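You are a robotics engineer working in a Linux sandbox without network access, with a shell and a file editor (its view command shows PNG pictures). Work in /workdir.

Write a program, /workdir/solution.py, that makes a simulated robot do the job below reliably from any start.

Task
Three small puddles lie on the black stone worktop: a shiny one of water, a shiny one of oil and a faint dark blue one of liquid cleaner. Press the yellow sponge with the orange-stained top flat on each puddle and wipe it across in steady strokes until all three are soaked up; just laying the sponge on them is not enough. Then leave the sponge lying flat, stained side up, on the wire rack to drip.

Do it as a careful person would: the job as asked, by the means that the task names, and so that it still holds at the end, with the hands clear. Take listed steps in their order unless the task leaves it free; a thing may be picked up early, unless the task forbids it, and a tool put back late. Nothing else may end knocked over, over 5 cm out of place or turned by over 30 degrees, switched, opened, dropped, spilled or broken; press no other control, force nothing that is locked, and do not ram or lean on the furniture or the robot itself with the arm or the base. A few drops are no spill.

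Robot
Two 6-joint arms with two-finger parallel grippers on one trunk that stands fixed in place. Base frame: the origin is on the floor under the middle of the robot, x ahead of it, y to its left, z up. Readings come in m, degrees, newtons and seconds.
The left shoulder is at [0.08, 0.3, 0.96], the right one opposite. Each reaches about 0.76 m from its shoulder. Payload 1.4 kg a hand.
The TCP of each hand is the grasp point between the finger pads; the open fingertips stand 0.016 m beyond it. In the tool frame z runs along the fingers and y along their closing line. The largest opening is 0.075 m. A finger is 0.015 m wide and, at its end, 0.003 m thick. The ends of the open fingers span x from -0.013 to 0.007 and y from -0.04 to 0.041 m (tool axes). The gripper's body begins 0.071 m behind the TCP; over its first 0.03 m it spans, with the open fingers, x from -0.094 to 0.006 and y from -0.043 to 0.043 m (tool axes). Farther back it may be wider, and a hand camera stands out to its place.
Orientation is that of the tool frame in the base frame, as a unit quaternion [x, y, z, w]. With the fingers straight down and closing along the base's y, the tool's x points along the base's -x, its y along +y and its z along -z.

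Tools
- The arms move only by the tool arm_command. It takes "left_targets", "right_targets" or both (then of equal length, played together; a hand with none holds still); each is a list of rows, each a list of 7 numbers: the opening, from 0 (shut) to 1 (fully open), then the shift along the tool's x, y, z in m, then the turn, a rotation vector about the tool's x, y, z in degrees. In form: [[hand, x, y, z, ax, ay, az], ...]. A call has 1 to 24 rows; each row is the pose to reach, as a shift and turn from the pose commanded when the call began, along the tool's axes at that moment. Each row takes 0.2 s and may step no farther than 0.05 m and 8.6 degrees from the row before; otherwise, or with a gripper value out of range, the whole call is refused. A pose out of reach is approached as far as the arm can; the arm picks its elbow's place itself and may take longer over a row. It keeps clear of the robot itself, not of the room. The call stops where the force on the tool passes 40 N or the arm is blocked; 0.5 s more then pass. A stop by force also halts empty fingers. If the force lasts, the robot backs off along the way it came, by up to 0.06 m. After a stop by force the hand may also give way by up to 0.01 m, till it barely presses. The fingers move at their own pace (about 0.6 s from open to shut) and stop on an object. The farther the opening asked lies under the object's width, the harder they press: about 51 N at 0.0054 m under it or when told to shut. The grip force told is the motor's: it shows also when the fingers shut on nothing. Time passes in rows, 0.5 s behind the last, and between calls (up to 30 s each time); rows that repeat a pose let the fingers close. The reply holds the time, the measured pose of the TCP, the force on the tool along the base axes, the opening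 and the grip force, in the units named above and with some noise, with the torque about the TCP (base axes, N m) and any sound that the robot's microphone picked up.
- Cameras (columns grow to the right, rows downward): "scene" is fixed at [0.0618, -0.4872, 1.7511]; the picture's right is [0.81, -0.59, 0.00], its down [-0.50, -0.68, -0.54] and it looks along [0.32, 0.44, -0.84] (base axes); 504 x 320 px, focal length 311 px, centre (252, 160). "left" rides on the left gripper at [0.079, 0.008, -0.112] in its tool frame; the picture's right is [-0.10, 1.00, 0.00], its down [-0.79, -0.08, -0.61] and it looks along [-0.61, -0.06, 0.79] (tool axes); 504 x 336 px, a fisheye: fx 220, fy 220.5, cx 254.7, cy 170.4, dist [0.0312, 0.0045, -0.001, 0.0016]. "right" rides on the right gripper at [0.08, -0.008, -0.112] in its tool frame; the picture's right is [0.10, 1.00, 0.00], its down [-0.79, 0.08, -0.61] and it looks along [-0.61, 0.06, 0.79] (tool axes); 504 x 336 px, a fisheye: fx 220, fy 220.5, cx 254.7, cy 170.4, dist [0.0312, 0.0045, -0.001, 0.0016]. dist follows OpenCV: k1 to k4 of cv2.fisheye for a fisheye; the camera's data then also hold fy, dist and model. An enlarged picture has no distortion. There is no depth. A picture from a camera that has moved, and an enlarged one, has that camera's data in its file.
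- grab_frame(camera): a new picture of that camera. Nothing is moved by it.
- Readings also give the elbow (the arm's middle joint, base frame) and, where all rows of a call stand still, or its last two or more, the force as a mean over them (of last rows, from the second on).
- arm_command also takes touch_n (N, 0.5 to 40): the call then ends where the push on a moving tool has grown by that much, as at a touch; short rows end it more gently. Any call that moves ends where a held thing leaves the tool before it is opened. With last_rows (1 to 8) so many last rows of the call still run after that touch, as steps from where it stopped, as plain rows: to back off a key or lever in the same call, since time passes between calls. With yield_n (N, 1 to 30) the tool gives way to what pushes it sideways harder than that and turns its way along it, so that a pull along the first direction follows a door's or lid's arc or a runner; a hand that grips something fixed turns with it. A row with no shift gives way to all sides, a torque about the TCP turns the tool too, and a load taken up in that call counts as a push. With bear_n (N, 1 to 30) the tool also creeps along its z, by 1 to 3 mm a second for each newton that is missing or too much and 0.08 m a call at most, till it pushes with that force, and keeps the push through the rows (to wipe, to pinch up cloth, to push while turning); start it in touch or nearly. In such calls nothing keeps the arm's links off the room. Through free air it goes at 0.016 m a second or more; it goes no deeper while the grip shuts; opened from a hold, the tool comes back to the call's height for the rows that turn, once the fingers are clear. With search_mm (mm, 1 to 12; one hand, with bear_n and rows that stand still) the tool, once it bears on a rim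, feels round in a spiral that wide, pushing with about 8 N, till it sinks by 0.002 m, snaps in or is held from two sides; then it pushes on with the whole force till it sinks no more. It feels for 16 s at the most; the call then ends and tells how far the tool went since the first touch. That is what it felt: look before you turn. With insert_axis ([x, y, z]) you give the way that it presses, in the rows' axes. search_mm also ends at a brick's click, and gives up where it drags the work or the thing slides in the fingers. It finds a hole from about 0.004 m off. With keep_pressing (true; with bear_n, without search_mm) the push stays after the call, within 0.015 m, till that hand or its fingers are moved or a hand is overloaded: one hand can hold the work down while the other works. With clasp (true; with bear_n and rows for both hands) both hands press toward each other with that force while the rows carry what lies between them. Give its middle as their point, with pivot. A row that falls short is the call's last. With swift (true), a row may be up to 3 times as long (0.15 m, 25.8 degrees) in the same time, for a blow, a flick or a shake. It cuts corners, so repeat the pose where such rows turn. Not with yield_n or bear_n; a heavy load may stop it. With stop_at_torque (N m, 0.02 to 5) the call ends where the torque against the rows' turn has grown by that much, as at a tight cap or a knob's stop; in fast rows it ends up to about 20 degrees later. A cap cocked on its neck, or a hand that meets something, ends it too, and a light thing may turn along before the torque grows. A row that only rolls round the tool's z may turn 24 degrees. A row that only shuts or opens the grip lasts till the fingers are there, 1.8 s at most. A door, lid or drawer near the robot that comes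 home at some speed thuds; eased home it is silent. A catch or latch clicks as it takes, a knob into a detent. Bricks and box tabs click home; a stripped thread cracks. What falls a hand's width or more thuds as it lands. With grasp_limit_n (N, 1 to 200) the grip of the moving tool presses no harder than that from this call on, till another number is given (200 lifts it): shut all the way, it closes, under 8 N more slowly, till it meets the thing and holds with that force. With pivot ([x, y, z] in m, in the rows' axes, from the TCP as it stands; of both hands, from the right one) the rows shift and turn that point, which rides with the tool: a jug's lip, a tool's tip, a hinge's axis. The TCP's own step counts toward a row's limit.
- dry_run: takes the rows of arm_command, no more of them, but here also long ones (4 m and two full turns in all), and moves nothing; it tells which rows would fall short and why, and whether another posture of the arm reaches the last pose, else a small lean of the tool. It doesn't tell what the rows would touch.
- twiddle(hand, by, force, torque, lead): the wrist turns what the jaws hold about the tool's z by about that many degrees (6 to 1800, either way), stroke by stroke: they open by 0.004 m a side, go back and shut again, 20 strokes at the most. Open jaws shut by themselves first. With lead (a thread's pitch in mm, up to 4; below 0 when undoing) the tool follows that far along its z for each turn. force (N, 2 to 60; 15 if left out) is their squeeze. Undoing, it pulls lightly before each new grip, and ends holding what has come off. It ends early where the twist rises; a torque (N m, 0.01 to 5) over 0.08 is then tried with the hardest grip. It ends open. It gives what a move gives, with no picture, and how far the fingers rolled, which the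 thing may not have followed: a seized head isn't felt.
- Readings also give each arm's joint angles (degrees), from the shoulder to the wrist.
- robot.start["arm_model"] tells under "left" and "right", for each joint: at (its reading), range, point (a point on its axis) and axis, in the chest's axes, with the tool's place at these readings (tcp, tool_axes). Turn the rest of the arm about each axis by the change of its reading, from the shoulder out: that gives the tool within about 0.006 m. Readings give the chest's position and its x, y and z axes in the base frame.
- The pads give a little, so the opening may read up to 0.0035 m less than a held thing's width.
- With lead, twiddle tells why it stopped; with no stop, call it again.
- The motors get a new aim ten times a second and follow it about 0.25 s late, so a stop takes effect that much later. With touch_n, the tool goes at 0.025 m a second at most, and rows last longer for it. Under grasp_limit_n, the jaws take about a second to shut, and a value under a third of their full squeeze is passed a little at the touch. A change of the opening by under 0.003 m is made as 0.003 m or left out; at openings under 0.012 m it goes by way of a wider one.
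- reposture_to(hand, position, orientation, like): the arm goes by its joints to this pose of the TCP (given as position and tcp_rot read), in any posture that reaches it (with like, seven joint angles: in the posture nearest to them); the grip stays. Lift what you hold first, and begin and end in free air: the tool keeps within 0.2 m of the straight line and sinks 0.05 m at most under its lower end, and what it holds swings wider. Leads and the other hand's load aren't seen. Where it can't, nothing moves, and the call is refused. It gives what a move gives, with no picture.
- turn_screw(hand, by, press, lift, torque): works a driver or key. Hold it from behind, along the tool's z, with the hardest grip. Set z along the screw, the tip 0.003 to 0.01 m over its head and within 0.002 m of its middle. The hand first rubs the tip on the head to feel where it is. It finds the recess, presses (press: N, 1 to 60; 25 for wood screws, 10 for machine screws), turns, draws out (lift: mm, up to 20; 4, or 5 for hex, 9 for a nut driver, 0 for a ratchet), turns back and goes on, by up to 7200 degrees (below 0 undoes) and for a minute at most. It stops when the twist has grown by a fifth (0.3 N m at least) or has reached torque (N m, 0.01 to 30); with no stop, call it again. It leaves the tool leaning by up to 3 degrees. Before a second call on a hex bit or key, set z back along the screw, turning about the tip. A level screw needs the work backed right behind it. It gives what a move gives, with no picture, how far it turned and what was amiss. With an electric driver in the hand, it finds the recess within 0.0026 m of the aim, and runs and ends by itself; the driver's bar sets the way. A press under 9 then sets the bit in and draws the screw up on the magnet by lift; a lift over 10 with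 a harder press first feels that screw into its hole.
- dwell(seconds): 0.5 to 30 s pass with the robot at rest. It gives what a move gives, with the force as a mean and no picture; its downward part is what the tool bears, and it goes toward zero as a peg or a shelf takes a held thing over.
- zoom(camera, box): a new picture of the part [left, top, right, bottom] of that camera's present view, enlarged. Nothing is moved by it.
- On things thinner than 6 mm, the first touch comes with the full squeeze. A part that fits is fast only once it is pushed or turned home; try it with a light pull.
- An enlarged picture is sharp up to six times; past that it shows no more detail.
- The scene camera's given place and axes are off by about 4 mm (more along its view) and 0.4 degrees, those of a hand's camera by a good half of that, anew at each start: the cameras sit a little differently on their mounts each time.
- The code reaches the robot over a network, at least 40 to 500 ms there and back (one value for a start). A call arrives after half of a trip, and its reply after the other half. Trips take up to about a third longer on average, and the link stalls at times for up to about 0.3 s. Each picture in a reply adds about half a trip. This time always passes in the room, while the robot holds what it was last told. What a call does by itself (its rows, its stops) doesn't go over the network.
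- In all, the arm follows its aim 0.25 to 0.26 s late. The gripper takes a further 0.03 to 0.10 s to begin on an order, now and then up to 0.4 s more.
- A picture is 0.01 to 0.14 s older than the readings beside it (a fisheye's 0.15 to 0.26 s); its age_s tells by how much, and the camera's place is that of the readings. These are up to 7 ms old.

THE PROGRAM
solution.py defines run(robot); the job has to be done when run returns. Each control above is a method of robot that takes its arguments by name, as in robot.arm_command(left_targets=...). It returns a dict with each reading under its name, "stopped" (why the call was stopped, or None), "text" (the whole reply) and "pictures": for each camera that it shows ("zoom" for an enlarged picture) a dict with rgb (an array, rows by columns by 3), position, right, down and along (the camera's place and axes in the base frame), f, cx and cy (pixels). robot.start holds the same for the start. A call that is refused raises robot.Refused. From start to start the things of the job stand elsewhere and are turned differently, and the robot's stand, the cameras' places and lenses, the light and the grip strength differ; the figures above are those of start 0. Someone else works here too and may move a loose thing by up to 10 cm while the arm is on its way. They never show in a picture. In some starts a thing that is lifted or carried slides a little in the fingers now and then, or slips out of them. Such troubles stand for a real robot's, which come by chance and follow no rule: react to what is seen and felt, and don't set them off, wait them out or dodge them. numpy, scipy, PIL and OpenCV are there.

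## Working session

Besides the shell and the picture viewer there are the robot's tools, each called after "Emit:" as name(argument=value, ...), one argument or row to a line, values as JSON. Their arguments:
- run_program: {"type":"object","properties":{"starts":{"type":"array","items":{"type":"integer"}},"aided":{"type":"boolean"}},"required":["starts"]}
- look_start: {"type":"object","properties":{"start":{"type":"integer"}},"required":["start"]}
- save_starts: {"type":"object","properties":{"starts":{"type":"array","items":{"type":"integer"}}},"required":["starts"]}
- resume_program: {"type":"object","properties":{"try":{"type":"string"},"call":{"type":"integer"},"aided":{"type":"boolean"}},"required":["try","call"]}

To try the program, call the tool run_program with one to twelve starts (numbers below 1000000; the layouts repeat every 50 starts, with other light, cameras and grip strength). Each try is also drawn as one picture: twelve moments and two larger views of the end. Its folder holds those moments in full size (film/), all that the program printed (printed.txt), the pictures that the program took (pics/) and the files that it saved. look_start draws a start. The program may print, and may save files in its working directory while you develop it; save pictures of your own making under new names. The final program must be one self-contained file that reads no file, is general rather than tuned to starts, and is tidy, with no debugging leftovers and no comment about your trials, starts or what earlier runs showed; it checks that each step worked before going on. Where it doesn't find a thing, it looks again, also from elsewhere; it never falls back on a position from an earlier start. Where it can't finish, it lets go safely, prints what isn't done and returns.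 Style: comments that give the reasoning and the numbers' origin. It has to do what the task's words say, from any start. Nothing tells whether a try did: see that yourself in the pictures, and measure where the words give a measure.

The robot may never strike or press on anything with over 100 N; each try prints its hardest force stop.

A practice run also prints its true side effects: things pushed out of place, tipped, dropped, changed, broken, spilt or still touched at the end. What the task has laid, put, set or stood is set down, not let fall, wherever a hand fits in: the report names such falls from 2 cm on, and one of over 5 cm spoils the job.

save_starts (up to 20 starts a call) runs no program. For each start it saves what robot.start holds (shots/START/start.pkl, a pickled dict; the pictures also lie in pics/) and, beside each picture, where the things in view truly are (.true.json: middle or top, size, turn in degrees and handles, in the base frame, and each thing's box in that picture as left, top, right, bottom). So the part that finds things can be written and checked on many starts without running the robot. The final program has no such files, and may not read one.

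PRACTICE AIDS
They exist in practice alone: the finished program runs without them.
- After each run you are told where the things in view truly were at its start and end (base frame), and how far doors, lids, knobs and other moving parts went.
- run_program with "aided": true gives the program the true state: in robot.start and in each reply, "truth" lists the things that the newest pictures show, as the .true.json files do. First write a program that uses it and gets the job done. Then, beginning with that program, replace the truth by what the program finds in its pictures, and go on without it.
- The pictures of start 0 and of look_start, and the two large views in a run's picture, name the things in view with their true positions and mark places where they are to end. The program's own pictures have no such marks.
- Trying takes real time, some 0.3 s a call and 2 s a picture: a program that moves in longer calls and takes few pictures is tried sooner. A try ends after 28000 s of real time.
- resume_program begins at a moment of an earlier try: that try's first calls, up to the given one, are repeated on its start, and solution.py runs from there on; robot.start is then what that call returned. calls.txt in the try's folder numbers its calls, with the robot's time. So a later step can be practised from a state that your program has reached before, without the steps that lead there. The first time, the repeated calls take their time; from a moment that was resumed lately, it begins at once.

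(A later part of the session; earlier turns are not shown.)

```bash
cd /workdir/dev; cat parts/b_sponge.py parts/c_map.py
```

```text
SPONGE = np.array([0.094, 0.064, 0.034])


def ground_point(picture, pixel, height):
    """Where the ray through a pixel of an undistorted picture meets a level plane."""
    ray = (np.asarray(picture["along"])
           + np.asarray(picture["right"]) * (pixel[0] - picture["cx"]) / picture["f"]
           + np.asarray(picture["down"]) * (pixel[1] - picture["cy"]) / picture["f"])
    return picture["position"] + ray * (height - picture["position"][2]) / min(ray[2], -1e-3)


def sponge_shape(radius=0.006, bevel=0.002):
    arcs = [(sx * (SPONGE[0] / 2 - radius + (radius - inset) * np.cos(a)),
             sy * (SPONGE[1] / 2 - radius + (radius - inset) * np.sin(a)),
             sz * (SPONGE[2] / 2 - bevel + inset))
            for sx in (-1, 1) for sy in (-1, 1) for sz in (-1, 1)
            for inset in (0, bevel) for a in np.radians([0, 30, 60, 90])]
    return np.array(arcs)


def sponge_colours(rgb, blur):
    red, green, blue = np.moveaxis(cv2.GaussianBlur(rgb.astype(np.float32), (0, 0), blur), -1, 0)
    bright = np.maximum(red, green)
    chroma = np.where(bright > blue, bright - np.minimum(red, blue), 0)
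    yellow = (green > 0.74 * red) & (green < 1.1 * red)
    warm = chroma > np.maximum(25, np.where(yellow, 0.34, 0.25) * bright)
    return chroma * warm, yellow


def pixels_per_metre(picture, point):
    return picture["f"] / ((point - picture["position"]) @ picture["along"])


def sponge_mask(picture, centre):
    px = pixels_per_metre(picture, centre)
    chroma, yellow = sponge_colours(picture["rgb"], max(0.6, 0.0004 * px))
    u, v = project(picture, centre)
    rows, cols = np.indices(chroma.shape)
    near = (np.hypot(cols - u, rows - v) < 0.045 * px) & (chroma > 0)
    if near.sum() < 0.0005 * px**2:
        return None
    mask = chroma > np.where(yellow, 0.45, 0.3) * np.percentile(chroma[near], 70)
    disc = lambda size: cv2.getStructuringElement(cv2.MORPH_ELLIPSE, (int(size * px) | 1,) * 2)
    mask = cv2.morphologyEx(mask.astype(np.uint8), cv2.MORPH_OPEN, disc(0.002))
    mask = ndimage.binary_fill_holes(cv2.morphologyEx(mask, cv2.MORPH_CLOSE, disc(0.007)))
    labels, count = ndimage.label(cv2.morphologyEx(mask.astype(np.uint8), cv2.MORPH_OPEN, disc(0.008)))
    if count == 0:
        return None
    return labels == 1 + np.argmax(ndimage.sum(near, labels, np.arange(1, count + 1)))


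def outline(picture, points):
    return cv2.convexHull(project(picture, points).astype(np.float32))[:, 0].astype(float)


def filled(shape, polygon):
    return cv2.fillConvexPoly(np.zeros(shape, np.uint8), np.round((polygon - 0.5) * 16).astype(np.int32), 1, shift=4) > 0


def outward_normals(hull):
    normal = (np.roll(hull, -1, 0) - hull)[:, ::-1] * [1, -1]
    return normal / (np.linalg.norm(normal, axis=1, keepdims=True) + 1e-9)


def colour_edges(colourful, hull, reach):
    along = np.r_[0, np.cumsum(np.linalg.norm(np.roll(hull, -1, 0) - hull, axis=1))]
    at = np.linspace(0, along[-1], 120, endpoint=False)
    start = np.stack([np.interp(at, along, np.r_[line, line[0]]) for line in hull.T], -1)
    normal = outward_normals(hull)[np.searchsorted(along, at, "right") - 1]
    rays = start[:, None] + normal[:, None] * np.arange(-reach, reach, 0.25)[:, None]
    profile = ndimage.map_coordinates(colourful, [rays[..., 1] - 0.5, rays[..., 0] - 0.5], order=1, cval=np.nan)
    whole = np.isfinite(profile).all(1)
    return rays[whole, np.argmin(np.gradient(profile[whole], axis=1), 1)]


def fit_box(picture, mask, centre, rot, spread):
    shape = sponge_shape()
    px = pixels_per_metre(picture, centre)

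    def pose(x):
        x = (x - 10) * spread
        return centre + x[:3], Rotation.from_rotvec(x[3:], degrees=True).as_matrix() @ rot

    def hull_at(x):
        c, r = pose(x)
        return outline(picture, c + shape @ r.T)

    def gaps(x, edge):
        hull = hull_at(x)
        normal = outward_normals(hull)
        return (edge @ normal.T - np.sum(hull * normal, 1)).max(1) / px

    def improve(x, edge, tolerance):
        def misfit(x):
            gap = gaps(x, edge) / tolerance
            return np.r_[0.5 * np.sign(gap) * np.sqrt(np.log1p(gap**2)), x - 10]
        return least_squares(misfit, x, diff_step=1e-3, max_nfev=25).x

    edge = max(cv2.findContours(mask.astype(np.uint8), cv2.RETR_EXTERNAL, cv2.CHAIN_APPROX_NONE)[0], key=len)[:, 0]
    edge = edge[np.all((edge > 0) & (edge < np.array(mask.shape[::-1]) - 1), axis=1)] + 0.5
    x = improve(np.full(6, 10.0), edge[::1 + len(edge) // 120], 0.004)
    smooth = cv2.GaussianBlur(picture["rgb"].astype(np.float32), (0, 0), max(1.0, 0.0005 * px))
    colourful = np.sqrt(np.ptp(smooth, axis=-1) + 10)
    for reach in (0.007, 0.004, 0.003):
        edge = colour_edges(colourful, hull_at(x), reach * px)
        x = improve(x, edge, reach / 4)
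    return *pose(x), np.sum(np.abs(gaps(x, edge)) < 0.0015) / 120


def slopes(picture, image, line, way, steps):
    """How steeply an image changes along `way` at each of the steps from the points of a line."""
    pixels = project(picture, line[:, None] + steps[:, None] * way)
    return np.gradient(cv2.remap(image, pixels.astype(np.float32) - 0.5, None, cv2.INTER_CUBIC), axis=1)


def finger_offset(picture, pos, rot):
    steps = np.arange(-0.007, 0.0071, 0.00025)
    z = np.arange(-0.03, 0.012, 0.001)
    offsets = []
    for y in (-OPENING / 2, OPENING / 2):
        edge = pos + np.c_[0.65 * z - 0.016, np.full_like(z, y), z] @ rot.T
        slope = np.linalg.norm(slopes(picture, picture["rgb"].astype(np.float32), edge, rot[:, 1], steps), axis=-1)
        offsets.append(steps[np.argmax(np.median(slope, axis=0))])
    return np.mean(offsets) if np.ptp(offsets) < 0.004 else 0.0


def fit_end(picture, centre, rot):
    red, green, blue = np.moveaxis(np.log(cv2.GaussianBlur(picture["rgb"].astype(np.float32), (0, 0), 0.8) + 8), -1, 0)
    foam = np.minimum(red, green)
    steps = np.arange(-0.016, 0.0161, 0.00025)
    spread = np.linspace(-1, 1, 15)[:, None]

    def edge(image, middle, half, way):
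        line = centre + (middle + spread * half) @ rot.T
        return steps[np.argmin(np.median(slopes(picture, image, line, rot @ way, steps), axis=0))]

    end = -SPONGE[0] / 2
    up = edge(foam, [end, 0, 0.008], [0, 0.015, 0], UP)
    right, left = (edge(foam - blue, [end + 0.005, side * SPONGE[1] / 2, up - 0.003], 0.007 * UP, [0, side, 0]) for side in (-1, 1))
    seen = centre + rot @ [end, (left - right) / 2, up + 0.008]
    scale = SPONGE[1] / (SPONGE[1] + left + right)
    return picture["position"] + (seen - picture["position"]) * scale - rot @ [end, 0, 0.008]


PITCH = 0.001
AREA = np.array([[0.30, 0.88], [-0.44, 0.46]])
RACK = np.array([0.38, 0.26, 0.018])


def map_points(height=TABLE):
    xs, ys = (np.arange(low, high, PITCH) for low, high in AREA)
    return np.stack([*np.meshgrid(xs, ys, indexing="ij"), np.full((len(xs), len(ys)), height)], -1)


def top_view(pictures, points):
    total, weight = np.zeros(points.shape, np.float32), np.zeros(points.shape[:2], np.float32)
    for picture in pictures:
        pixel = project(picture, points).astype(np.float32) - 0.5
        inside = np.minimum(pixel, np.array(picture["rgb"].shape[1::-1]) - 1 - pixel).min(-1).clip(0, 20)
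        total += inside[..., None] * cv2.remap(picture["rgb"], pixel, None, cv2.INTER_LINEAR)
        weight += inside
    return total / np.maximum(weight, 1e-6)[..., None], weight > 0


def pattern(rgb, seen):
    grey = np.log(rgb.mean(-1) + 8)
    detail = cv2.GaussianBlur(grey, (0, 0), 3) - cv2.GaussianBlur(grey, (0, 0), 12)
    return np.tanh(detail / 0.1) * ndimage.binary_erosion(seen, iterations=12)


def camera_error(pictures, reference):
    points = map_points()
    own = pattern(*top_view(pictures, points))
    camera = pictures[0]["position"]
    wanted = (pattern(reference.rgb, reference.covered) * reference.stone)[::5, ::5]
    rays = points[::5, ::5][wanted != 0] - camera
    wanted = wanted[wanted != 0]

    def mismatch(error):
        turned = Rotation.from_rotvec(error, degrees=True).apply(rays)
        places = camera[:2] + turned[:, :2] * (TABLE - camera[2]) / turned[:, 2:]
        return -wanted @ ndimage.map_coordinates(own, ((places - AREA[:, 0]) / PITCH).T, order=1)

    coarse = min(([x, y, z] for x in range(-6, 7) for y in range(-6, 7) for z in (-4, 0, 4)), key=mismatch)
    error = minimize(mismatch, coarse, method="Nelder-Mead", options={"initial_simplex": coarse + np.eye(4, 3), "xatol": 0.05}).x
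    log("aligned", error, mismatch(error) / len(wanted), mismatch([0, 0, 0]) / len(wanted))  # DEV
    return Rotation.from_rotvec(error, degrees=True).as_matrix()


def corrected(picture, error):
    return {**picture, **{axis: error.T @ picture[axis] for axis in ("right", "down", "along")}}


def box_corners(centre, half, heading=0):
    signs = np.array([[x, y, z] for x in (-1, 1) for y in (-1, 1) for z in (-1, 1)])
    return centre + (signs * half) @ turn("z", heading).T


class Rack:
    def __init__(self, centre, heading):
        self.centre, self.heading = centre, heading

    def corners(self):
        return box_corners(self.centre - RACK[2] / 2 * UP, RACK / 2, self.heading)

    def inset(self, points):
        """How far points lie inside the rack's outline (m); negative outside."""
        local = (np.asarray(points) - self.centre) @ turn("z", self.heading)
        return (RACK[:2] / 2 - np.abs(local[..., :2])).min(-1)


def fit_rack(pictures):
    view, seen = top_view(pictures, map_points(TABLE + RACK[2]))
    grey = cv2.GaussianBlur(np.log(view.mean(-1) + 8), (0, 0), 0.7)
    wire = grey - cv2.morphologyEx(grey, cv2.MORPH_OPEN, np.ones((7, 7))) > 0.35
    grid = cv2.morphologyEx(wire.astype(np.uint8), cv2.MORPH_CLOSE, cv2.getStructuringElement(cv2.MORPH_ELLIPSE, (15, 15)))
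    down, across = np.gradient(grey)
    doubled = (down + 1j * across) ** 2
    lined = ndimage.gaussian_filter(doubled / (np.abs(doubled) + 0.003), 12)
    grid = np.where(seen, grid * np.clip(np.abs(lined) / 0.15, 0, 1) - 0.5, 0).astype(np.float32)
    main = np.degrees(np.angle(np.sum((lined**2)[grid > 0]))) / 4
    size = np.round(RACK[1::-1] / PITCH).astype(int)
    middle = np.array(grid.shape[::-1]) / 2
    best = -np.inf
    for heading in (main, main + 90):
        to_map = np.c_[turn("z", -heading)[:2, :2], middle - turn("z", -heading)[:2, :2] @ (550, 550)]
        square = cv2.warpAffine(grid, to_map, (1100, 1100), flags=cv2.WARP_INVERSE_MAP)
        box = lambda size: cv2.boxFilter(square, -1, size.tolist(), normalize=False, borderType=cv2.BORDER_CONSTANT)
        score = (2 * box(size) - box(size + 30)) / size.prod()
        _, top, _, at = cv2.minMaxLoc(score)
        if top > best:
            best, rack = top, Rack(np.r_[AREA[:, 0] + PITCH * (to_map @ [*at, 1])[::-1], TABLE + RACK[2]], heading)
    return rack, best
```

```bash
cd /workdir/dev; cat parts/d_puddle.py
```

```text
LIQUIDS = {"water": 0.12, "oil": 0.025, "cleaner": 0.12}


def circle(radius, count):
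    a = 2 * np.pi * np.arange(count) / count
    return np.round(radius / PITCH * np.c_[np.cos(a), np.sin(a)]).astype(int)


class Spot:
    def __init__(self, view, liquid, score, cell):
        self.view, self.liquid, self.score, self.cell = view, liquid, score, cell
        self.inside, self.around = view.levels(liquid, cell)
        wet = view.signs[liquid] > 0.6 * self.around + 0.4 * self.inside
        labels, _ = ndimage.label(ndimage.binary_opening(wet & view.stone & view.near(cell, 0.06), np.ones((5, 5))))
        self.wet = np.isin(labels, labels[view.near(cell, 0.025)]) & (labels > 0)
        self.points = view.points[self.wet]

    def remains(self, later):
        contrast = self.inside - self.around
        usable = self.view.stone & later.stone & self.view.near(self.cell, 0.08)
        change = later.signs[self.liquid] - self.view.signs[self.liquid]
        drift = np.median(change[usable & ~self.view.near(self.cell, 0.06)])
        change = (change - drift) / contrast
        wet = np.where(self.wet, change > -0.3, change > 0.5) & (later.signs[self.liquid] - drift > self.around + 0.5 * contrast)
        return wet & usable, ~wet & usable


def remains_of(pair, later):
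    wet, dry = np.any([spot.remains(later[spot.view]) for spot in pair], axis=0)
    return pair[0].view.points[ndimage.binary_opening(wet & ~dry, np.ones((7, 7)))]


class View:
    def __init__(self, pictures, rack, sponge):
        self.points = map_points()
        self.rgb, self.covered = rgb, seen = top_view(pictures, self.points)
        smooth = cv2.medianBlur(rgb.round().astype(np.uint8), 9).astype(np.float32)
        red, green, blue = np.moveaxis(np.log(cv2.GaussianBlur(smooth, (0, 0), 2) + 8), -1, 0)
        light = (red + green + blue) / 3
        self.redness = red - green
        self.signs = {"water": light, "oil": (red + 2 * green) / 3 - blue - 0.1 * light, "cleaner": blue - red}
        camera = pictures[0]["position"]
        for box in (rack.corners(), sponge):
            mirrored = box * [1, 1, -1] + 2 * TABLE * UP
            both = np.vstack([box, mirrored])
            flat = camera + (both - camera) * (TABLE - camera[2]) / (both[:, 2:] - camera[2])
            hull = cv2.convexHull(((flat[:, :2] - AREA[:, 0]) / PITCH)[:, ::-1].astype(np.int32))
            seen = seen & (cv2.dilate(cv2.fillConvexPoly(np.zeros(seen.shape, np.uint8), hull, 1), np.ones((9, 9))) == 0)
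        self.seen = seen
        self.stone = seen & (self.signs["water"] < np.percentile(self.signs["water"][seen], 25) + 0.9)

    def samples(self, liquid, rows, cols):
        inner = np.vstack([circle(0.008, 6), circle(0.016, 10), circle(0.022, 14)])
        pad = 60
        take = lambda usable, spots: np.sort(np.pad(np.where(usable, self.signs[liquid], -9), pad, constant_values=-9)[
            np.add.outer(rows, spots[:, 0]) + pad, np.add.outer(cols, spots[:, 1]) + pad], -1)
        return take(self.stone, inner), take(self.stone, circle(0.052, 36))

    def levels(self, liquid, cell):
        return [np.median(values[values > -9]) for values in self.samples(liquid, *cell)]

    def near(self, cell, radius):
        return np.linalg.norm(self.points - self.points[cell], axis=-1) < radius

    def spots(self, liquid):
        rows, cols = np.mgrid[:self.stone.shape[0]:3, :self.stone.shape[1]:3]
        inside, around = self.samples(liquid, rows, cols)
        score = np.where(around[..., -18] > -9, inside[..., 7] - around[..., -5], -9)
        peaks = (score == ndimage.maximum_filter(score, 21)) & (score > LIQUIDS[liquid])
        spots = [Spot(self, liquid, s, (r, c)) for s, r, c in zip(score[peaks], rows[peaks], cols[peaks])]
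        return [spot for spot in spots if len(spot.points) * PITCH**2 > 0.001
                and np.median(self.redness[spot.wet]) < np.median(self.redness[self.stone & self.near(spot.cell, 0.1)]) + 0.1]


def agreed(spots):
    middle = lambda spot: spot.points.mean(0)
    pairs = [(a, b) for a in spots for b in spots if a.view is not b.view and np.linalg.norm(middle(a) - middle(b)) < 0.025]
    return max(pairs, key=lambda pair: min(spot.score for spot in pair), default=None)
```

```bash
cd /workdir/dev; cat parts/e_job.py
```

```text
FINGERTIP = np.array([-0.003, 0.0, 0.016])
GRIP = np.array([-0.005, 0.0, 0.009])
GRIP_WIDTH = 0.034
TILTS = range(34, 47, 2)
ENTRY = 0.015
CARRY = 0.018
OVER_RACK = 0.024
VIEWPOINTS = [("right", 10, 24), ("right", 31, 28), ("left", -10, 24), ("left", -31, 28)]


def heading_of(rot):
    return np.degrees(np.arctan2(-rot[0, 1], rot[1, 1]))


def folded(heading, to, period=180):
    return (heading - to + period / 2) % period - period / 2 + to


def grip_pose(centre, heading, tilt):
    return centre + turn("z", heading) @ GRIP, tool_rotation(heading, tilt)


def footprint(centre, heading):
    return box_corners(centre, SPONGE / 2, heading)


class Job:
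    def __init__(self, robot):
        self.robot = robot
        self.left, self.right = Arm(robot, "left"), Arm(robot, "right")
        self.scene = robot.start["pictures"]["scene"]
        self.rack = self.front = self.holder = None
        self.camera_errors = {}
        self.give = np.array([0.03, 0.008, 0.0]), np.array([0.0, -7.0, 0.0])

    def other(self, arm):
        return self.left if arm is self.right else self.right

    # ---- looking

    def frame(self, camera):
        self.last = self.robot.grab_frame(camera=camera); return self.last["pictures"][camera]  # DEV
        return self.robot.grab_frame(camera=camera)["pictures"][camera]

    def zoom(self, camera, whole, pixels):
        size = whole["rgb"].shape[1::-1]
        low, high = (np.clip(bound(pixels, 0), 0, size).astype(int) for bound in (np.min, np.max))
        if min(high - low) < 12:
            return []
        return [self.robot.zoom(camera=camera, box=[*low.tolist(), *high.tolist()])["pictures"]["zoom"]]

    def scene_zoom(self, centre, half):
        return self.zoom("scene", self.scene, project(self.scene, box_corners(centre, half)))

    def stand_back(self, arm):
        if arm.pos[2] < TABLE + 0.09:
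            arm.move(arm.aim_pos + (TABLE + 0.10 - arm.pos[2]) * UP, speed=0.12)
        if abs(arm.bearing(arm.aim_pos) - 70 * arm.outward) > 1:
            arm.swing_to(70 * arm.outward)

    def clear_view(self):
        self.stand_back(self.left)
        self.stand_back(self.right)

    def scan(self):
        half = np.ptp(AREA, axis=1) / [4, 6]
        return [picture for i in (1, 3) for j in (1, 3, 5)
                for picture in self.scene_zoom([*AREA[:, 0] + half * [i, j], TABLE], [*half, 0])]

    def survey(self):
        self.clear_view()
        pictures = self.scan()
        self.rack, score = fit_rack(pictures)
        log("rack", self.rack.centre, self.rack.heading, score)  # DEV
        if score < 0.15:
            raise GiveUp("the rack can't be found")
        if self.front is None:
            self.front = self.rack.corners()[:, 0].min()
        return pictures

    def floor_under(self, point):
        return TABLE + (RACK[2] if self.rack.inset(point) > 0 else 0)

    def find_sponge(self):
        self.clear_view()
        picture = self.frame("scene")
        chroma, yellow = sponge_colours(picture["rgb"], 0.6)
        labels, count = ndimage.label(ndimage.binary_opening((chroma > 0.35 * picture["rgb"][..., 0]) & (chroma > 0) & ~yellow, np.ones((3, 3))))
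        patches = []
        for label in range(1, count + 1):
            rows, cols = np.nonzero(labels == label)
            place = ground_point(picture, (cols.mean() + 0.5, rows.mean() + 0.5), TABLE + SPONGE[2])
            area = len(rows) / pixels_per_metre(picture, place) ** 2
            if np.all((place[:2] > AREA[:, 0]) & (place[:2] < AREA[:, 1])) and 0.0006 < area < 0.012:
                patches.append((abs(np.log(area / 0.0045)), tuple(place)))
        for _, place in sorted(patches)[:3]:
            centre = np.array([*place[:2], self.floor_under(place) + SPONGE[2] / 2])
            for close in self.scene_zoom(centre, [0.075, 0.075, 0.02]):
                mask = sponge_mask(close, centre)
                if mask is None:
                    continue
                found, rot, share = max((fit_box(close, mask, centre, turn("z", heading), [0.02, 0.02, 0.001, 0.2, 0.2, 40])
                                         for heading in (0, 60, 120)), key=lambda fit: fit[2])
                log("scene fit", found, heading_of(rot), share, truth_of(self.last))  # DEV
                if share > 0.6:
                    return found, heading_of(rot)
        raise GiveUp("the sponge can't be found")

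    def hand_fit(self, arm, centre, heading):
        whole = self.frame(arm.hand)
        if arm.opening == 1:
            arm.camera_offset = finger_offset(whole, arm.pos, arm.rot)
        for close in self.zoom(arm.hand, whole, project(whole, box_corners(centre, [0.07, 0.07, 0.02]))):
            mask = sponge_mask(close, centre)
            if mask is not None:
                found, rot, share = fit_box(close, mask, centre, turn("z", heading), [0.02, 0.02, 0.01, 4, 4, 8])
                log("hand fit", found - centre, Rotation.from_matrix(turn("z", heading).T @ rot).as_rotvec(degrees=True), share, arm.camera_offset)  # DEV
                if share > 0.6 and np.linalg.norm(found - centre) < 0.035 and angle_between(rot, turn("z", heading)) < 12:
                    return found - arm.camera_offset * arm.rot[:, 1], rot
        raise Setback("the sponge isn't where it was seen")

    def end_fit(self, arm, centre, rot):
        offset = arm.camera_offset * arm.rot[:, 1]
        return fit_end(self.frame(arm.hand), centre + offset, rot) - offset

    def views(self):
        pictures = self.survey()
        sponge = footprint(*self.find_sponge())
        overview = View(pictures, self.rack, sponge)
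        yield overview
        for viewpoint in VIEWPOINTS:
            hand, bearing, tilt = viewpoint
            arm = self.left if hand == "left" else self.right
            self.stand_back(self.other(arm))
            arm.opening = 1.0
            arm.swing_to(bearing)
            arm.move(arm.linkage.base * [1, 1, 0] + (0.345 + abs(bearing) * 0.002) * unit(bearing) + 1.10 * UP,
                     tool_rotation(-15 * arm.outward, tilt), settle=2)
            whole = self.frame(hand)
            pictures = [picture for left in (70, 235) for picture in self.zoom(hand, whole, [(left, 0), (left + 200, 165)])]
            if viewpoint not in self.camera_errors:
                self.camera_errors[viewpoint] = camera_error(pictures, overview)
            yield View([corrected(picture, self.camera_errors[viewpoint]) for picture in pictures], self.rack, sponge)

    def find_puddles(self):
        self.first_views = []
        spots = {liquid: [] for liquid in LIQUIDS}
        for view in self.views():
            self.first_views.append(view)
            for liquid in LIQUIDS:
                spots[liquid] += view.spots(liquid)
            puddles = {liquid: agreed(spots[liquid]) for liquid in LIQUIDS}
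            if all(puddles.values()):
                break
        for liquid, pair in puddles.items():  # DEV
            log("puddle", liquid, [(self.first_views.index(s.view), round(float(s.score), 3), np.round(s.points.mean(0)[:2] - self.rack.centre[:2] + [0.6, 0.16], 3).tolist(), np.round(np.ptp(s.points, axis=0)[:2], 3).tolist()) for s in pair or []])  # DEV
        return {liquid: pair for liquid, pair in puddles.items() if pair}

    def still_wet(self, puddles):
        later = dict(zip(self.first_views, self.views()))
        remains = {liquid: remains_of(pair, later) for liquid, pair in puddles.items()}
        log("remains", {liquid: len(points) for liquid, points in remains.items()})  # DEV
        return {liquid: points for liquid, points in remains.items() if len(points) * PITCH**2 > 0.0001}

    # ---- taking the sponge

    def reaches(self, arm, centre, heading, tilt):
        pos, rot = grip_pose(centre, heading, tilt)
        return arm.linkage.spare(pos + CARRY * UP, rot) > 0.010

    def can_grasp(self, arm, centre, heading, tilt):
        level = turn("z", heading)
        fingers = centre + np.array([[x, y, 0] for x in (-0.015, 0.015) for y in (-0.042, 0.042)]) @ level.T
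        camera = centre + np.array([[-0.15, 0, 0], [-0.24, 0, 0]]) @ level.T
        free = self.rack.inset(fingers).max() < -0.008 and (tilt <= 42 or self.rack.inset(camera).max() < -0.02)
        return (free or self.rack.inset(centre) > 0) and self.reaches(arm, centre, heading, tilt)

    def grasp_tilt(self, arm, centre, heading, tilts):
        return next((tilt for tilt in tilts if self.can_grasp(arm, centre, folded(heading, arm.bearing(centre)), tilt)), None)

    def handy_places(self, arm, centre, heading, tilt):
        options = [(np.hypot(dx, dy) + 0.0007 * abs(twist), dx, dy, twist) for dx in np.arange(-0.24, 0.01, 0.02)
                   for dy in np.arange(-0.24, 0.25, 0.02) for twist in range(-60, 61, 15)]
        for _, dx, dy, twist in sorted(options):
            place, corners = centre + [dx, dy, 0], footprint(centre + [dx, dy, 0], heading + twist)
            if (self.rack.inset(corners).max() < -0.015 and corners[:, 0].min() > self.front
                    and all(self.grasp_tilt(arm, np.r_[place[:2] + [0.015, y], TABLE + SPONGE[2] / 2], heading + twist + off, [tilt])
                            for y in (-0.005, 0.005) for off in (-6, 6))):
                yield np.r_[place[:2], TABLE + SPONGE[2] / 2], twist

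    def drag_path(self, arm, centre, goal, twist):
        bearing = arm.bearing(centre)
        shares = np.linspace(0, 1, 7)
        for short in (0, 0.01, 0.02):
            for tilt in range(24, 55 if arm is self.right else 45, 2):
                tips = [centre + (goal - centre) * k + (SPONGE[2] / 2 - 0.014) * UP - short * unit(bearing + twist * k) for k in shares]
                rots = [tool_rotation(bearing + twist * (k - 0.25), tilt) for k in shares]
                poses = [(tip - rot @ FINGERTIP, rot) for tip, rot in zip(tips, rots)]
                if all(arm.linkage.spare(pos + 0.03 * UP, rot) > 0.008 for pos, rot in poses):
                    return poses
        return None

    def drag(self, arm, centre, heading, poses):
        pos, rot = poses[0]
        log("drag", arm.hand, centre, heading, poses[-1][0] - pos, heading_of(poses[-1][1]) - heading_of(rot))  # DEV
        arm.opening = 0.4
        arm.swing_to(arm.bearing(centre))
        arm.move(pos + 0.07 * UP - 0.07 * unit(arm.bearing(centre)), rot, settle=1)
        shift = self.hand_fit(arm, centre, heading)[0] - centre
        arm.move(pos + shift + 0.035 * UP)
        arm.move(pos + shift, speed=0.05, settle=1)
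        arm.follow([(pos + shift, rot) for pos, rot in poses], speed=0.04)
        arm.move(arm.aim_pos + (arm.aim_pos - arm.pos) * [1, 1, 0], speed=0.04)
        arm.move(arm.aim_pos + 0.08 * UP, speed=0.1)

    def grasp(self, arm, centre, heading, tilt):
        heading = folded(heading, arm.bearing(centre))
        pos, rot = grip_pose(centre, heading, tilt)
        above = pos - 0.09 * unit(heading) + 0.06 * UP
        arm.opening = 1.0
        arm.swing_to(arm.bearing(above))
        arm.move(above, rot, settle=1)
        first, lying = self.hand_fit(arm, centre, heading)
        yaw, _, roll = Rotation.from_matrix(lying).as_euler("ZYX", degrees=True)
        rot = turn("z", yaw) @ turn("x", roll) @ tool_rotation(0, tilt)
        found = first

        def miss(back, high):
            return GRIP + [-back, 0, high] - lying.T @ (arm.pos - found)

        def step(shift):
            arm.nudge(lying @ shift, rot)
            seen = self.end_fit(arm, found, lying)
            log("  end", lying.T @ (seen - first), lying.T @ (arm.pos - seen) - GRIP)  # DEV
            if np.linalg.norm(seen - first) > 0.02:
                raise Setback("the sponge moved as the fingers went round it")
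            return seen

        for back in 0.092, 0.079, 0.066:
            found = step(miss(back, ENTRY))
        for _ in range(3):
            if abs(miss(0, 0)[1]) > 0.003:
                found = step(miss(0, 0) * [0, 1, 0])
        for back in 0.044, 0.022, 0:
            found = step(miss(back, ENTRY))
        for _ in range(5):
            if miss(0, 0)[2] < -0.002:
                found = step(np.maximum(miss(0, 0), -0.009) * [0, 1, 1])
        log("entered", truth_of(self.last))  # DEV
        self.grip_rot = turn("z", -heading) @ rot
        self.grip_shift = arm.pos - pos
        self.taken_at = self.held_at = centre, heading
        self.holder = arm
        arm.set_opening(GRIP_WIDTH / OPENING, 3)
        found = self.end_fit(arm, found, lying)
        self.in_hand = arm.rot.T @ (found - arm.pos), arm.rot.T @ lying
        log("gripped", arm.width, arm.grip_force, self.grip_shift, truth_of(self.last))  # DEV
        if arm.grip_force < 3:
            raise Setback("the fingers shut on nothing")

    def bring_near(self, arm, tilt, centre, heading):
        helper = self.other(arm)
        helper_tilt = self.grasp_tilt(helper, centre, heading, TILTS[3:])
        if helper_tilt:
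            heading = folded(heading, helper.bearing(centre))
            for place, twist in self.handy_places(arm, centre, heading, tilt):
                if self.can_grasp(helper, place, heading + twist, helper_tilt):
                    log("relay", place, heading + twist)  # DEV
                    self.grasp(helper, centre, heading, helper_tilt)
                    return self.set_down(place, heading + twist)
        for dragger in sorted((arm, helper), key=lambda arm: np.linalg.norm(centre - arm.linkage.base)):
            for place, twist in itertools.islice(self.handy_places(dragger, centre, heading, tilt), 3):
                poses = self.drag_path(dragger, centre, place, twist)
                if poses:
                    return self.drag(dragger, centre, heading, poses)
        raise GiveUp("the sponge lies out of reach")

    def take(self, arm, tilts):
        for _ in range(5):
            centre, heading = self.find_sponge()
            tilt = self.grasp_tilt(arm, centre, heading, tilts)
            log("take", arm.hand, tilts, tilt)  # DEV
            if tilt:
                self.grasp(arm, centre, heading, tilt)
                return tilt
            self.bring_near(arm, tilts[-1], centre, heading)
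        raise GiveUp("the sponge can't be brought within reach")

    # ---- with the sponge in hand

    def held_pose(self, centre, heading):
        return centre + turn("z", heading) @ GRIP + self.grip_shift, turn("z", heading) @ self.grip_rot

    def carry(self, poses, **options):
        for _ in range(3):
            done = self.holder.follow(poses, **options)
            if self.holder.grip_force < 3:
                break
            if done:
                return
            log("flicker", truth_now(self.robot))  # DEV
            self.check_grip()
        raise Setback("the sponge slipped out")

    def check_grip(self):
        arm = self.holder
        centre, rot = arm.pos + arm.rot @ self.in_hand[0], arm.rot @ self.in_hand[1]
        slid = rot.T @ (self.end_fit(arm, centre, rot) - centre)
        log("slid", slid, truth_of(self.last))  # DEV
        if np.linalg.norm(slid) > 0.02:
            raise Setback("the sponge slid in the fingers")

    def hold_height(self, height):
        arm = self.holder
        for _ in range(4):
            if abs(height - arm.pos[2]) < 0.005:
                break
            self.carry([(arm.aim_pos + (height - arm.pos[2]) * UP, arm.aim_rot)], speed=0.08)

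    def carry_to(self, centre, heading):
        arm = self.holder
        origin, old_heading = self.held_at
        along = lambda count: [(origin + (centre - origin) * k, old_heading + (heading - old_heading) * k) for k in np.linspace(0, 1, count + 1)]
        crosses = any(self.rack.inset(footprint(*place)).max() > -0.003 for place in along(12))
        height = TABLE + SPONGE[2] / 2 + (RACK[2] + OVER_RACK if crosses else CARRY) + GRIP[2] + self.grip_shift[2]
        self.hold_height(height)
        self.check_grip()
        for place in along(1 + int(np.linalg.norm(centre - origin) / (0.05 if crosses else 0.12)))[1:]:
            pos, rot = self.held_pose(*place)
            self.carry([(np.r_[pos[:2], arm.aim_pos[2]], rot)], speed=0.1)
            self.hold_height(height)
        self.held_at = centre, heading

    def release(self):
        arm, self.holder = self.holder, None
        arm.set_opening(1.0, 3)
        arm.move(arm.aim_pos + 0.06 * UP - 0.015 * unit(heading_of(arm.aim_rot)), speed=0.08)

    def set_down(self, centre, heading):
        self.carry_to(centre, heading)
        self.check_grip()
        if self.rack.inset(centre) > 0:  # DEV
            rack, score = fit_rack(self.scan())  # DEV
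            log("rack with arm", rack.centre - self.rack.centre, rack.heading, score)  # DEV
        self.hold_height(self.held_pose(centre, heading)[0][2] - 0.002)
        log("set down", centre, heading, truth_now(self.robot))  # DEV
        self.release()

    def strokes(self, points, margin):
        heading = np.clip(folded(self.rack.heading, 0, 90), -10, 10)
        level = turn("z", heading)
        local = points @ level
        start, end = local[:, 0].max() + 0.02 - SPONGE[0] / 2, local[:, 0].min() - 0.01
        start = max(start, end + 0.04)
        ends = lambda y: np.array([[start, y, TABLE + SPONGE[2] / 2], [end, y, TABLE + SPONGE[2] / 2]]) @ level.T
        right, left = local[:, 1].min() - margin + SPONGE[1] / 2, local[:, 1].max() + margin - SPONGE[1] / 2
        lanes = [y for y in np.arange(min(left, right), max(left, right) + 0.002, 0.002)
                 if max(self.rack.inset(footprint(p, heading)).max() for p in ends(y)) < -0.005]
        if not lanes:
            return []
        return [(*ends(y), heading) for y in np.linspace(lanes[0], lanes[-1], 1 + int(np.ceil((lanes[-1] - lanes[0]) / 0.03)))]

    def stroke(self, start, end, heading):
        arm = self.holder
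        self.carry_to(start, heading)
        pos, rot = self.held_pose(start, heading)
        self.hold_height(pos[2] - 0.002)
        press = dict(bear_n=3, insert_axis=(rot.T @ -UP).tolist())
        self.carry([], settle=4, **press)
        shift, spin = self.give
        lead, eased = np.r_[pos[:2], arm.aim_pos[2]] - shift, Rotation.from_rotvec(-spin, degrees=True).as_matrix() @ rot
        self.carry([(lead, eased), (lead + end - start, eased)], speed=0.04, **press)
        self.give = (np.clip(arm.pos - arm.aim_pos, -0.04, 0.04) * [1, 1, 0],
                     np.clip(Rotation.from_matrix(arm.rot @ arm.aim_rot.T).as_rotvec(degrees=True), -9, 9))
        log("stroked", end, arm.pos - self.held_pose(end, heading)[0])  # DEV
        self.held_at = end, heading
        pos, rot = self.held_pose(end, heading)
        self.carry([(np.r_[pos[:2], arm.aim_pos[2] + 0.045], rot)], speed=0.08)
        self.hold_height(pos[2] + CARRY)
        arm.aim_pos = arm.pos + 0.008 * UP

    def persist(self, step):
        for _ in range(6):
            try:
                return step()
            except Setback as setback:
                reason = str(setback)
                log("SETBACK", reason, truth_now(self.robot))  # DEV
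                if self.holder:
                    self.release()
        raise GiveUp(reason)

    def wipe(self, wet):
        strokes = [stroke for margin in (0.015, 0.028) for points in sorted(wet, key=lambda p: p[:, 0].mean()) for stroke in self.strokes(points, margin)]
        tilts = [tilt for tilt in TILTS if all(self.reaches(self.right, start, heading, tilt) for start, _, heading in strokes)] or TILTS[-1:]

        def attempt():
            if strokes:
                self.take(self.right, tilts)
                while strokes:
                    self.stroke(*strokes[0])
                    del strokes[0]
                self.set_down(*self.taken_at)

        self.persist(attempt)

    def rack_place(self, arm, tilt):
        options = [(self.rack.inset(footprint(centre, heading)).min(), centre, heading)
                   for x in np.arange(-0.12, 0.121, 0.01) for y in np.arange(-0.08, 0.081, 0.01)
                   for centre in [self.rack.centre + turn("z", self.rack.heading) @ [x, y, SPONGE[2] / 2]]
                   for heading in (0, -20 * arm.outward, -40 * arm.outward)]
        options.sort(key=lambda o: (-round(min(o[0], 0.05), 3), np.linalg.norm(o[1] - arm.linkage.base)))
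        return next((option for option in options if self.reaches(arm, *option[1:], tilt)), (-1, None, None))

    def place_on_rack(self):
        arm = max((self.right, self.left), key=lambda arm: min(self.rack_place(arm, TILTS[-1])[0], 0.028))
        best = min(self.rack_place(arm, TILTS[-1])[0], 0.04)
        tilt = self.take(arm, [tilt for tilt in TILTS if self.rack_place(arm, tilt)[0] >= best])
        self.set_down(*self.rack_place(arm, tilt)[1:])
        self.survey()
        inset = self.rack.inset(footprint(*self.find_sponge())).min()
        log("inset", inset)  # DEV
        if inset < 0.012:
            raise Setback("the sponge isn't well on the rack")


def run(robot):
    job = Job(robot)
    try:
        puddles = job.find_puddles()
        wet = {liquid: np.vstack([spot.points for spot in pair]) for liquid, pair in puddles.items()}
        for _ in range(3):
            if not wet:
                break
            job.wipe(wet.values())
            wet = job.still_wet(puddles)
        job.persist(job.place_on_rack)
        print("wet", list(wet), "missing", set(LIQUIDS) - set(puddles))
    except GiveUp as reason:
        print("Not done:", reason)
```

```bash
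cd /workdir/dev; cat lg.sh stats.py ends.py look.py sheet.py common.py; ls /workdir /workdir/runs 2>/dev/null | head -100
```

```text
# lg.sh RUN [pattern] : the log without move lines
for d in /workdir/runs/$1*; do echo "== $d"; grep -v '^  [lr] t' $d/log.txt | grep -E "${2:-.}" | cut -c1-${3:-170}; done
import sys,re,glob,numpy as np
for d in sorted(g for a in sys.argv[1].split(',') for g in glob.glob(f'../runs/{a}*')):
    L=open(d+'/log.txt').read()
    f=lambda p:np.round(np.array([eval(m) for m in re.findall(p,L)])*1000).astype(int)
    s=f(r'slid (\[.*?\])'); e=f(r'end \[.*?\] (\[.*?\])\nentered')
    print(d.split('start')[1],'slid',np.abs(s).max(0).tolist() if len(s) else '','entry',e.tolist(),'gf',*re.findall(r'gripped \S+ (\S+)',L),'flick',L.count('flicker'),'drag',L.count('\ndrag'),'relay',L.count('\nrelay'),'rem',[list(eval(m).values()) for m in re.findall(r'remains (.*)',L)],'inset',*re.findall(r'inset (\S+)',L),'arm',*re.findall(r'rack with arm (.*)',L))
    for m in re.findall(r'SETBACK.*',L): print('     ',m[:120])
# ends.py RUNPREFIX [cols] : ortho view of the last survey of each run (puddle area + rack)
from t_fit import *
import sys,re,os
from common import gam
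exec(open('parts/c_map.py').read())
ims=[]
for d in sorted(g for a in sys.argv[1].split(',') for g in glob.glob(f'../runs/{a}*')):
    z=sorted(glob.glob(d+'/pics/*zoom.png'),key=lambda f:int(os.path.basename(f).split('_')[0])); n=[int(os.path.basename(f).split('_')[0]) for f in z]
    runs=[i for i in range(len(n)-4) if n[i+4]-n[i]==4 and (i==0 or n[i]-n[i-1]>1)]
    i=runs[-1]; fs=[f for f,k in zip(z[i:i+6],n[i:i+6]) if k-n[i]<6]
    s=int(d.split('start')[1]); T=json.load(open(f'../shots/{s%50}/pics/000_scene.true.json'))['things']; rk=[t for t in T if 'rack' in t['name']][0]['top']
    AREA=np.array([[rk[0]-0.28,rk[0]+0.1],[rk[1]-0.42,rk[1]+0.14]]); PITCH=0.001
    im,ok=top_view([LP(f) for f in fs],map_points())
    v=np.ascontiguousarray(gam(np.clip(im*1.5,0,255),0.8)[::-1,::-1])[:378,:558].copy(); cv2.putText(v,str(s),(3,14),0,0.5,(255,255,0),1); ims.append(v)
save('../view/a.png',tile(ims,int(sys.argv[2]) if len(sys.argv)>2 else 3))
# look.py RUN x0 x1 y0 y1 res cols pic-groups...   ortho views
from t_fit import *
import sys
from common import ortho,gam
exec(open('parts/c_map.py').read())
d=sorted(glob.glob(f'../runs/{sys.argv[1]}*'))[0]
a=list(map(float,sys.argv[2:7])); AREA=np.array(a[:4]).reshape(2,2); PITCH=a[4]
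ims=[]
for g in sys.argv[8:]:
    im,ok=top_view([LP(glob.glob(f'{d}/pics/{int(k):03d}_*.png')[0]) for k in g.split(',')],map_points())
    v=np.ascontiguousarray(gam(np.clip(im*1.6,0,255),0.8)[::-1,::-1]); cv2.putText(v,g,(3,14),0,0.5,(255,255,0),1); ims.append(v)
save('../view/a.png',tile(ims,int(sys.argv[7])))
import sys,glob,cv2,numpy as np,os
# sheet.py RUN [cols] [scale] [pattern...]
d=sorted(glob.glob(f'/workdir/runs/{sys.argv[1]}*'))[0]
n=int(sys.argv[2]) if len(sys.argv)>2 else 4
sc=float(sys.argv[3]) if len(sys.argv)>3 else 0.75
pats=sys.argv[4:] or ['*']
fs=sorted({f for p in pats for f in glob.glob(f'{d}/pics/{p}.png') if not os.path.basename(f).startswith('000')})
ims=[]
for f in fs:
    im=cv2.imread(f); s=min(504/im.shape[1],336/im.shape[0]); im=cv2.resize(im,None,fx=s,fy=s,interpolation=cv2.INTER_AREA)
    o=np.zeros((336,504,3),np.uint8); o[:im.shape[0],:im.shape[1]]=im
    o=cv2.resize(o,None,fx=sc,fy=sc,interpolation=cv2.INTER_AREA)
    cv2.putText(o,os.path.basename(f)[:-4],(3,14),0,0.5,(0,255,255),1); ims.append(o)
while len(ims)%n: ims.append(np.zeros_like(ims[0]))
cv2.imwrite('/workdir/view/a.png',np.vstack([np.hstack(ims[i:i+n]) for i in range(0,len(ims),n)]))
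import pickle, json, numpy as np, cv2
def load(i): return pickle.load(open(f'/workdir/shots/{i}/start.pkl','rb'))
def truth(i,c='scene'): return json.load(open(f'/workdir/shots/{i}/pics/000_{c}.true.json'))['things']
def project(p, P):
    d=np.asarray(P,float)-np.asarray(p['position'])
    x=d@np.asarray(p['right']); y=d@np.asarray(p['down']); z=d@np.asarray(p['along'])
    if p.get('model')=='fisheye':
        r=np.hypot(x,y)+1e-12; th=np.arctan2(r,z); k=p['dist']
        td=th*(1+k[0]*th**2+k[1]*th**4+k[2]*th**6+k[3]*th**8)
        return p['cx']+p['f']*td*x/r, p['cy']+p['fy']*td*y/r, th<1.35
    ok=z>0.01; z=np.where(ok,z,1)
    return p['cx']+p['f']*x/z, p['cy']+p.get('fy',p['f'])*y/z, ok
def ortho(p,z=0.9,x=(0.3,0.8),y=(-0.35,0.35),res=0.001,interp=cv2.INTER_CUBIC):
    xs=np.arange(x[1],x[0],-res); ys=np.arange(y[1],y[0],-res)
    X,Y=np.meshgrid(xs,ys,indexing='ij')
    u,v,ok=project(p,np.stack([X,Y,np.full_like(X,z)],-1))
    u=np.where(ok,u,-10)
    return cv2.remap(p['rgb'],(u-0.5).astype(np.float32),(v-0.5).astype(np.float32),interp)
def loadpic(path):
    p=json.load(open(path[:-4]+'.json')); p['rgb']=cv2.imread(path)[:,:,::-1].copy(); return p
def gam(im,g=0.6): return (255*(im/255.)**g).astype(np.uint8)
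def tile(ims,n):
    ims=list(ims)
    while len(ims)%n: ims.append(np.zeros_like(ims[0]))
    return np.vstack([np.hstack(ims[i:i+n]) for i in range(0,len(ims),n)])
def save(path,im): cv2.imwrite(path,np.ascontiguousarray(im[:,:,::-1]))
/workdir:
dev
pics
runs
shots
solution.py
start0
view

/workdir/runs:
004_start10
005_start10
006_start10
007_start10
008_start0
008_start16
008_start4
008_start5
009_start10
010_start100
010_start102
010_start103
010_start105
010_start106
010_start108
010_start109
010_start113
010_start116
010_start117
010_start120
010_start125
011_start16
011_start40
011_start45
012_start34
012_start46
013_start46
014_start27
014_start40
014_start45
015_start27
016_start27
017_start40
018_start40
019_start27
019_start40
020_start201
020_start203
020_start206
020_start208
020_start211
020_start246
021_start212
021_start214
021_start215
021_start218
021_start219
021_start221
021_start223
021_start228
021_start229
021_start248
```

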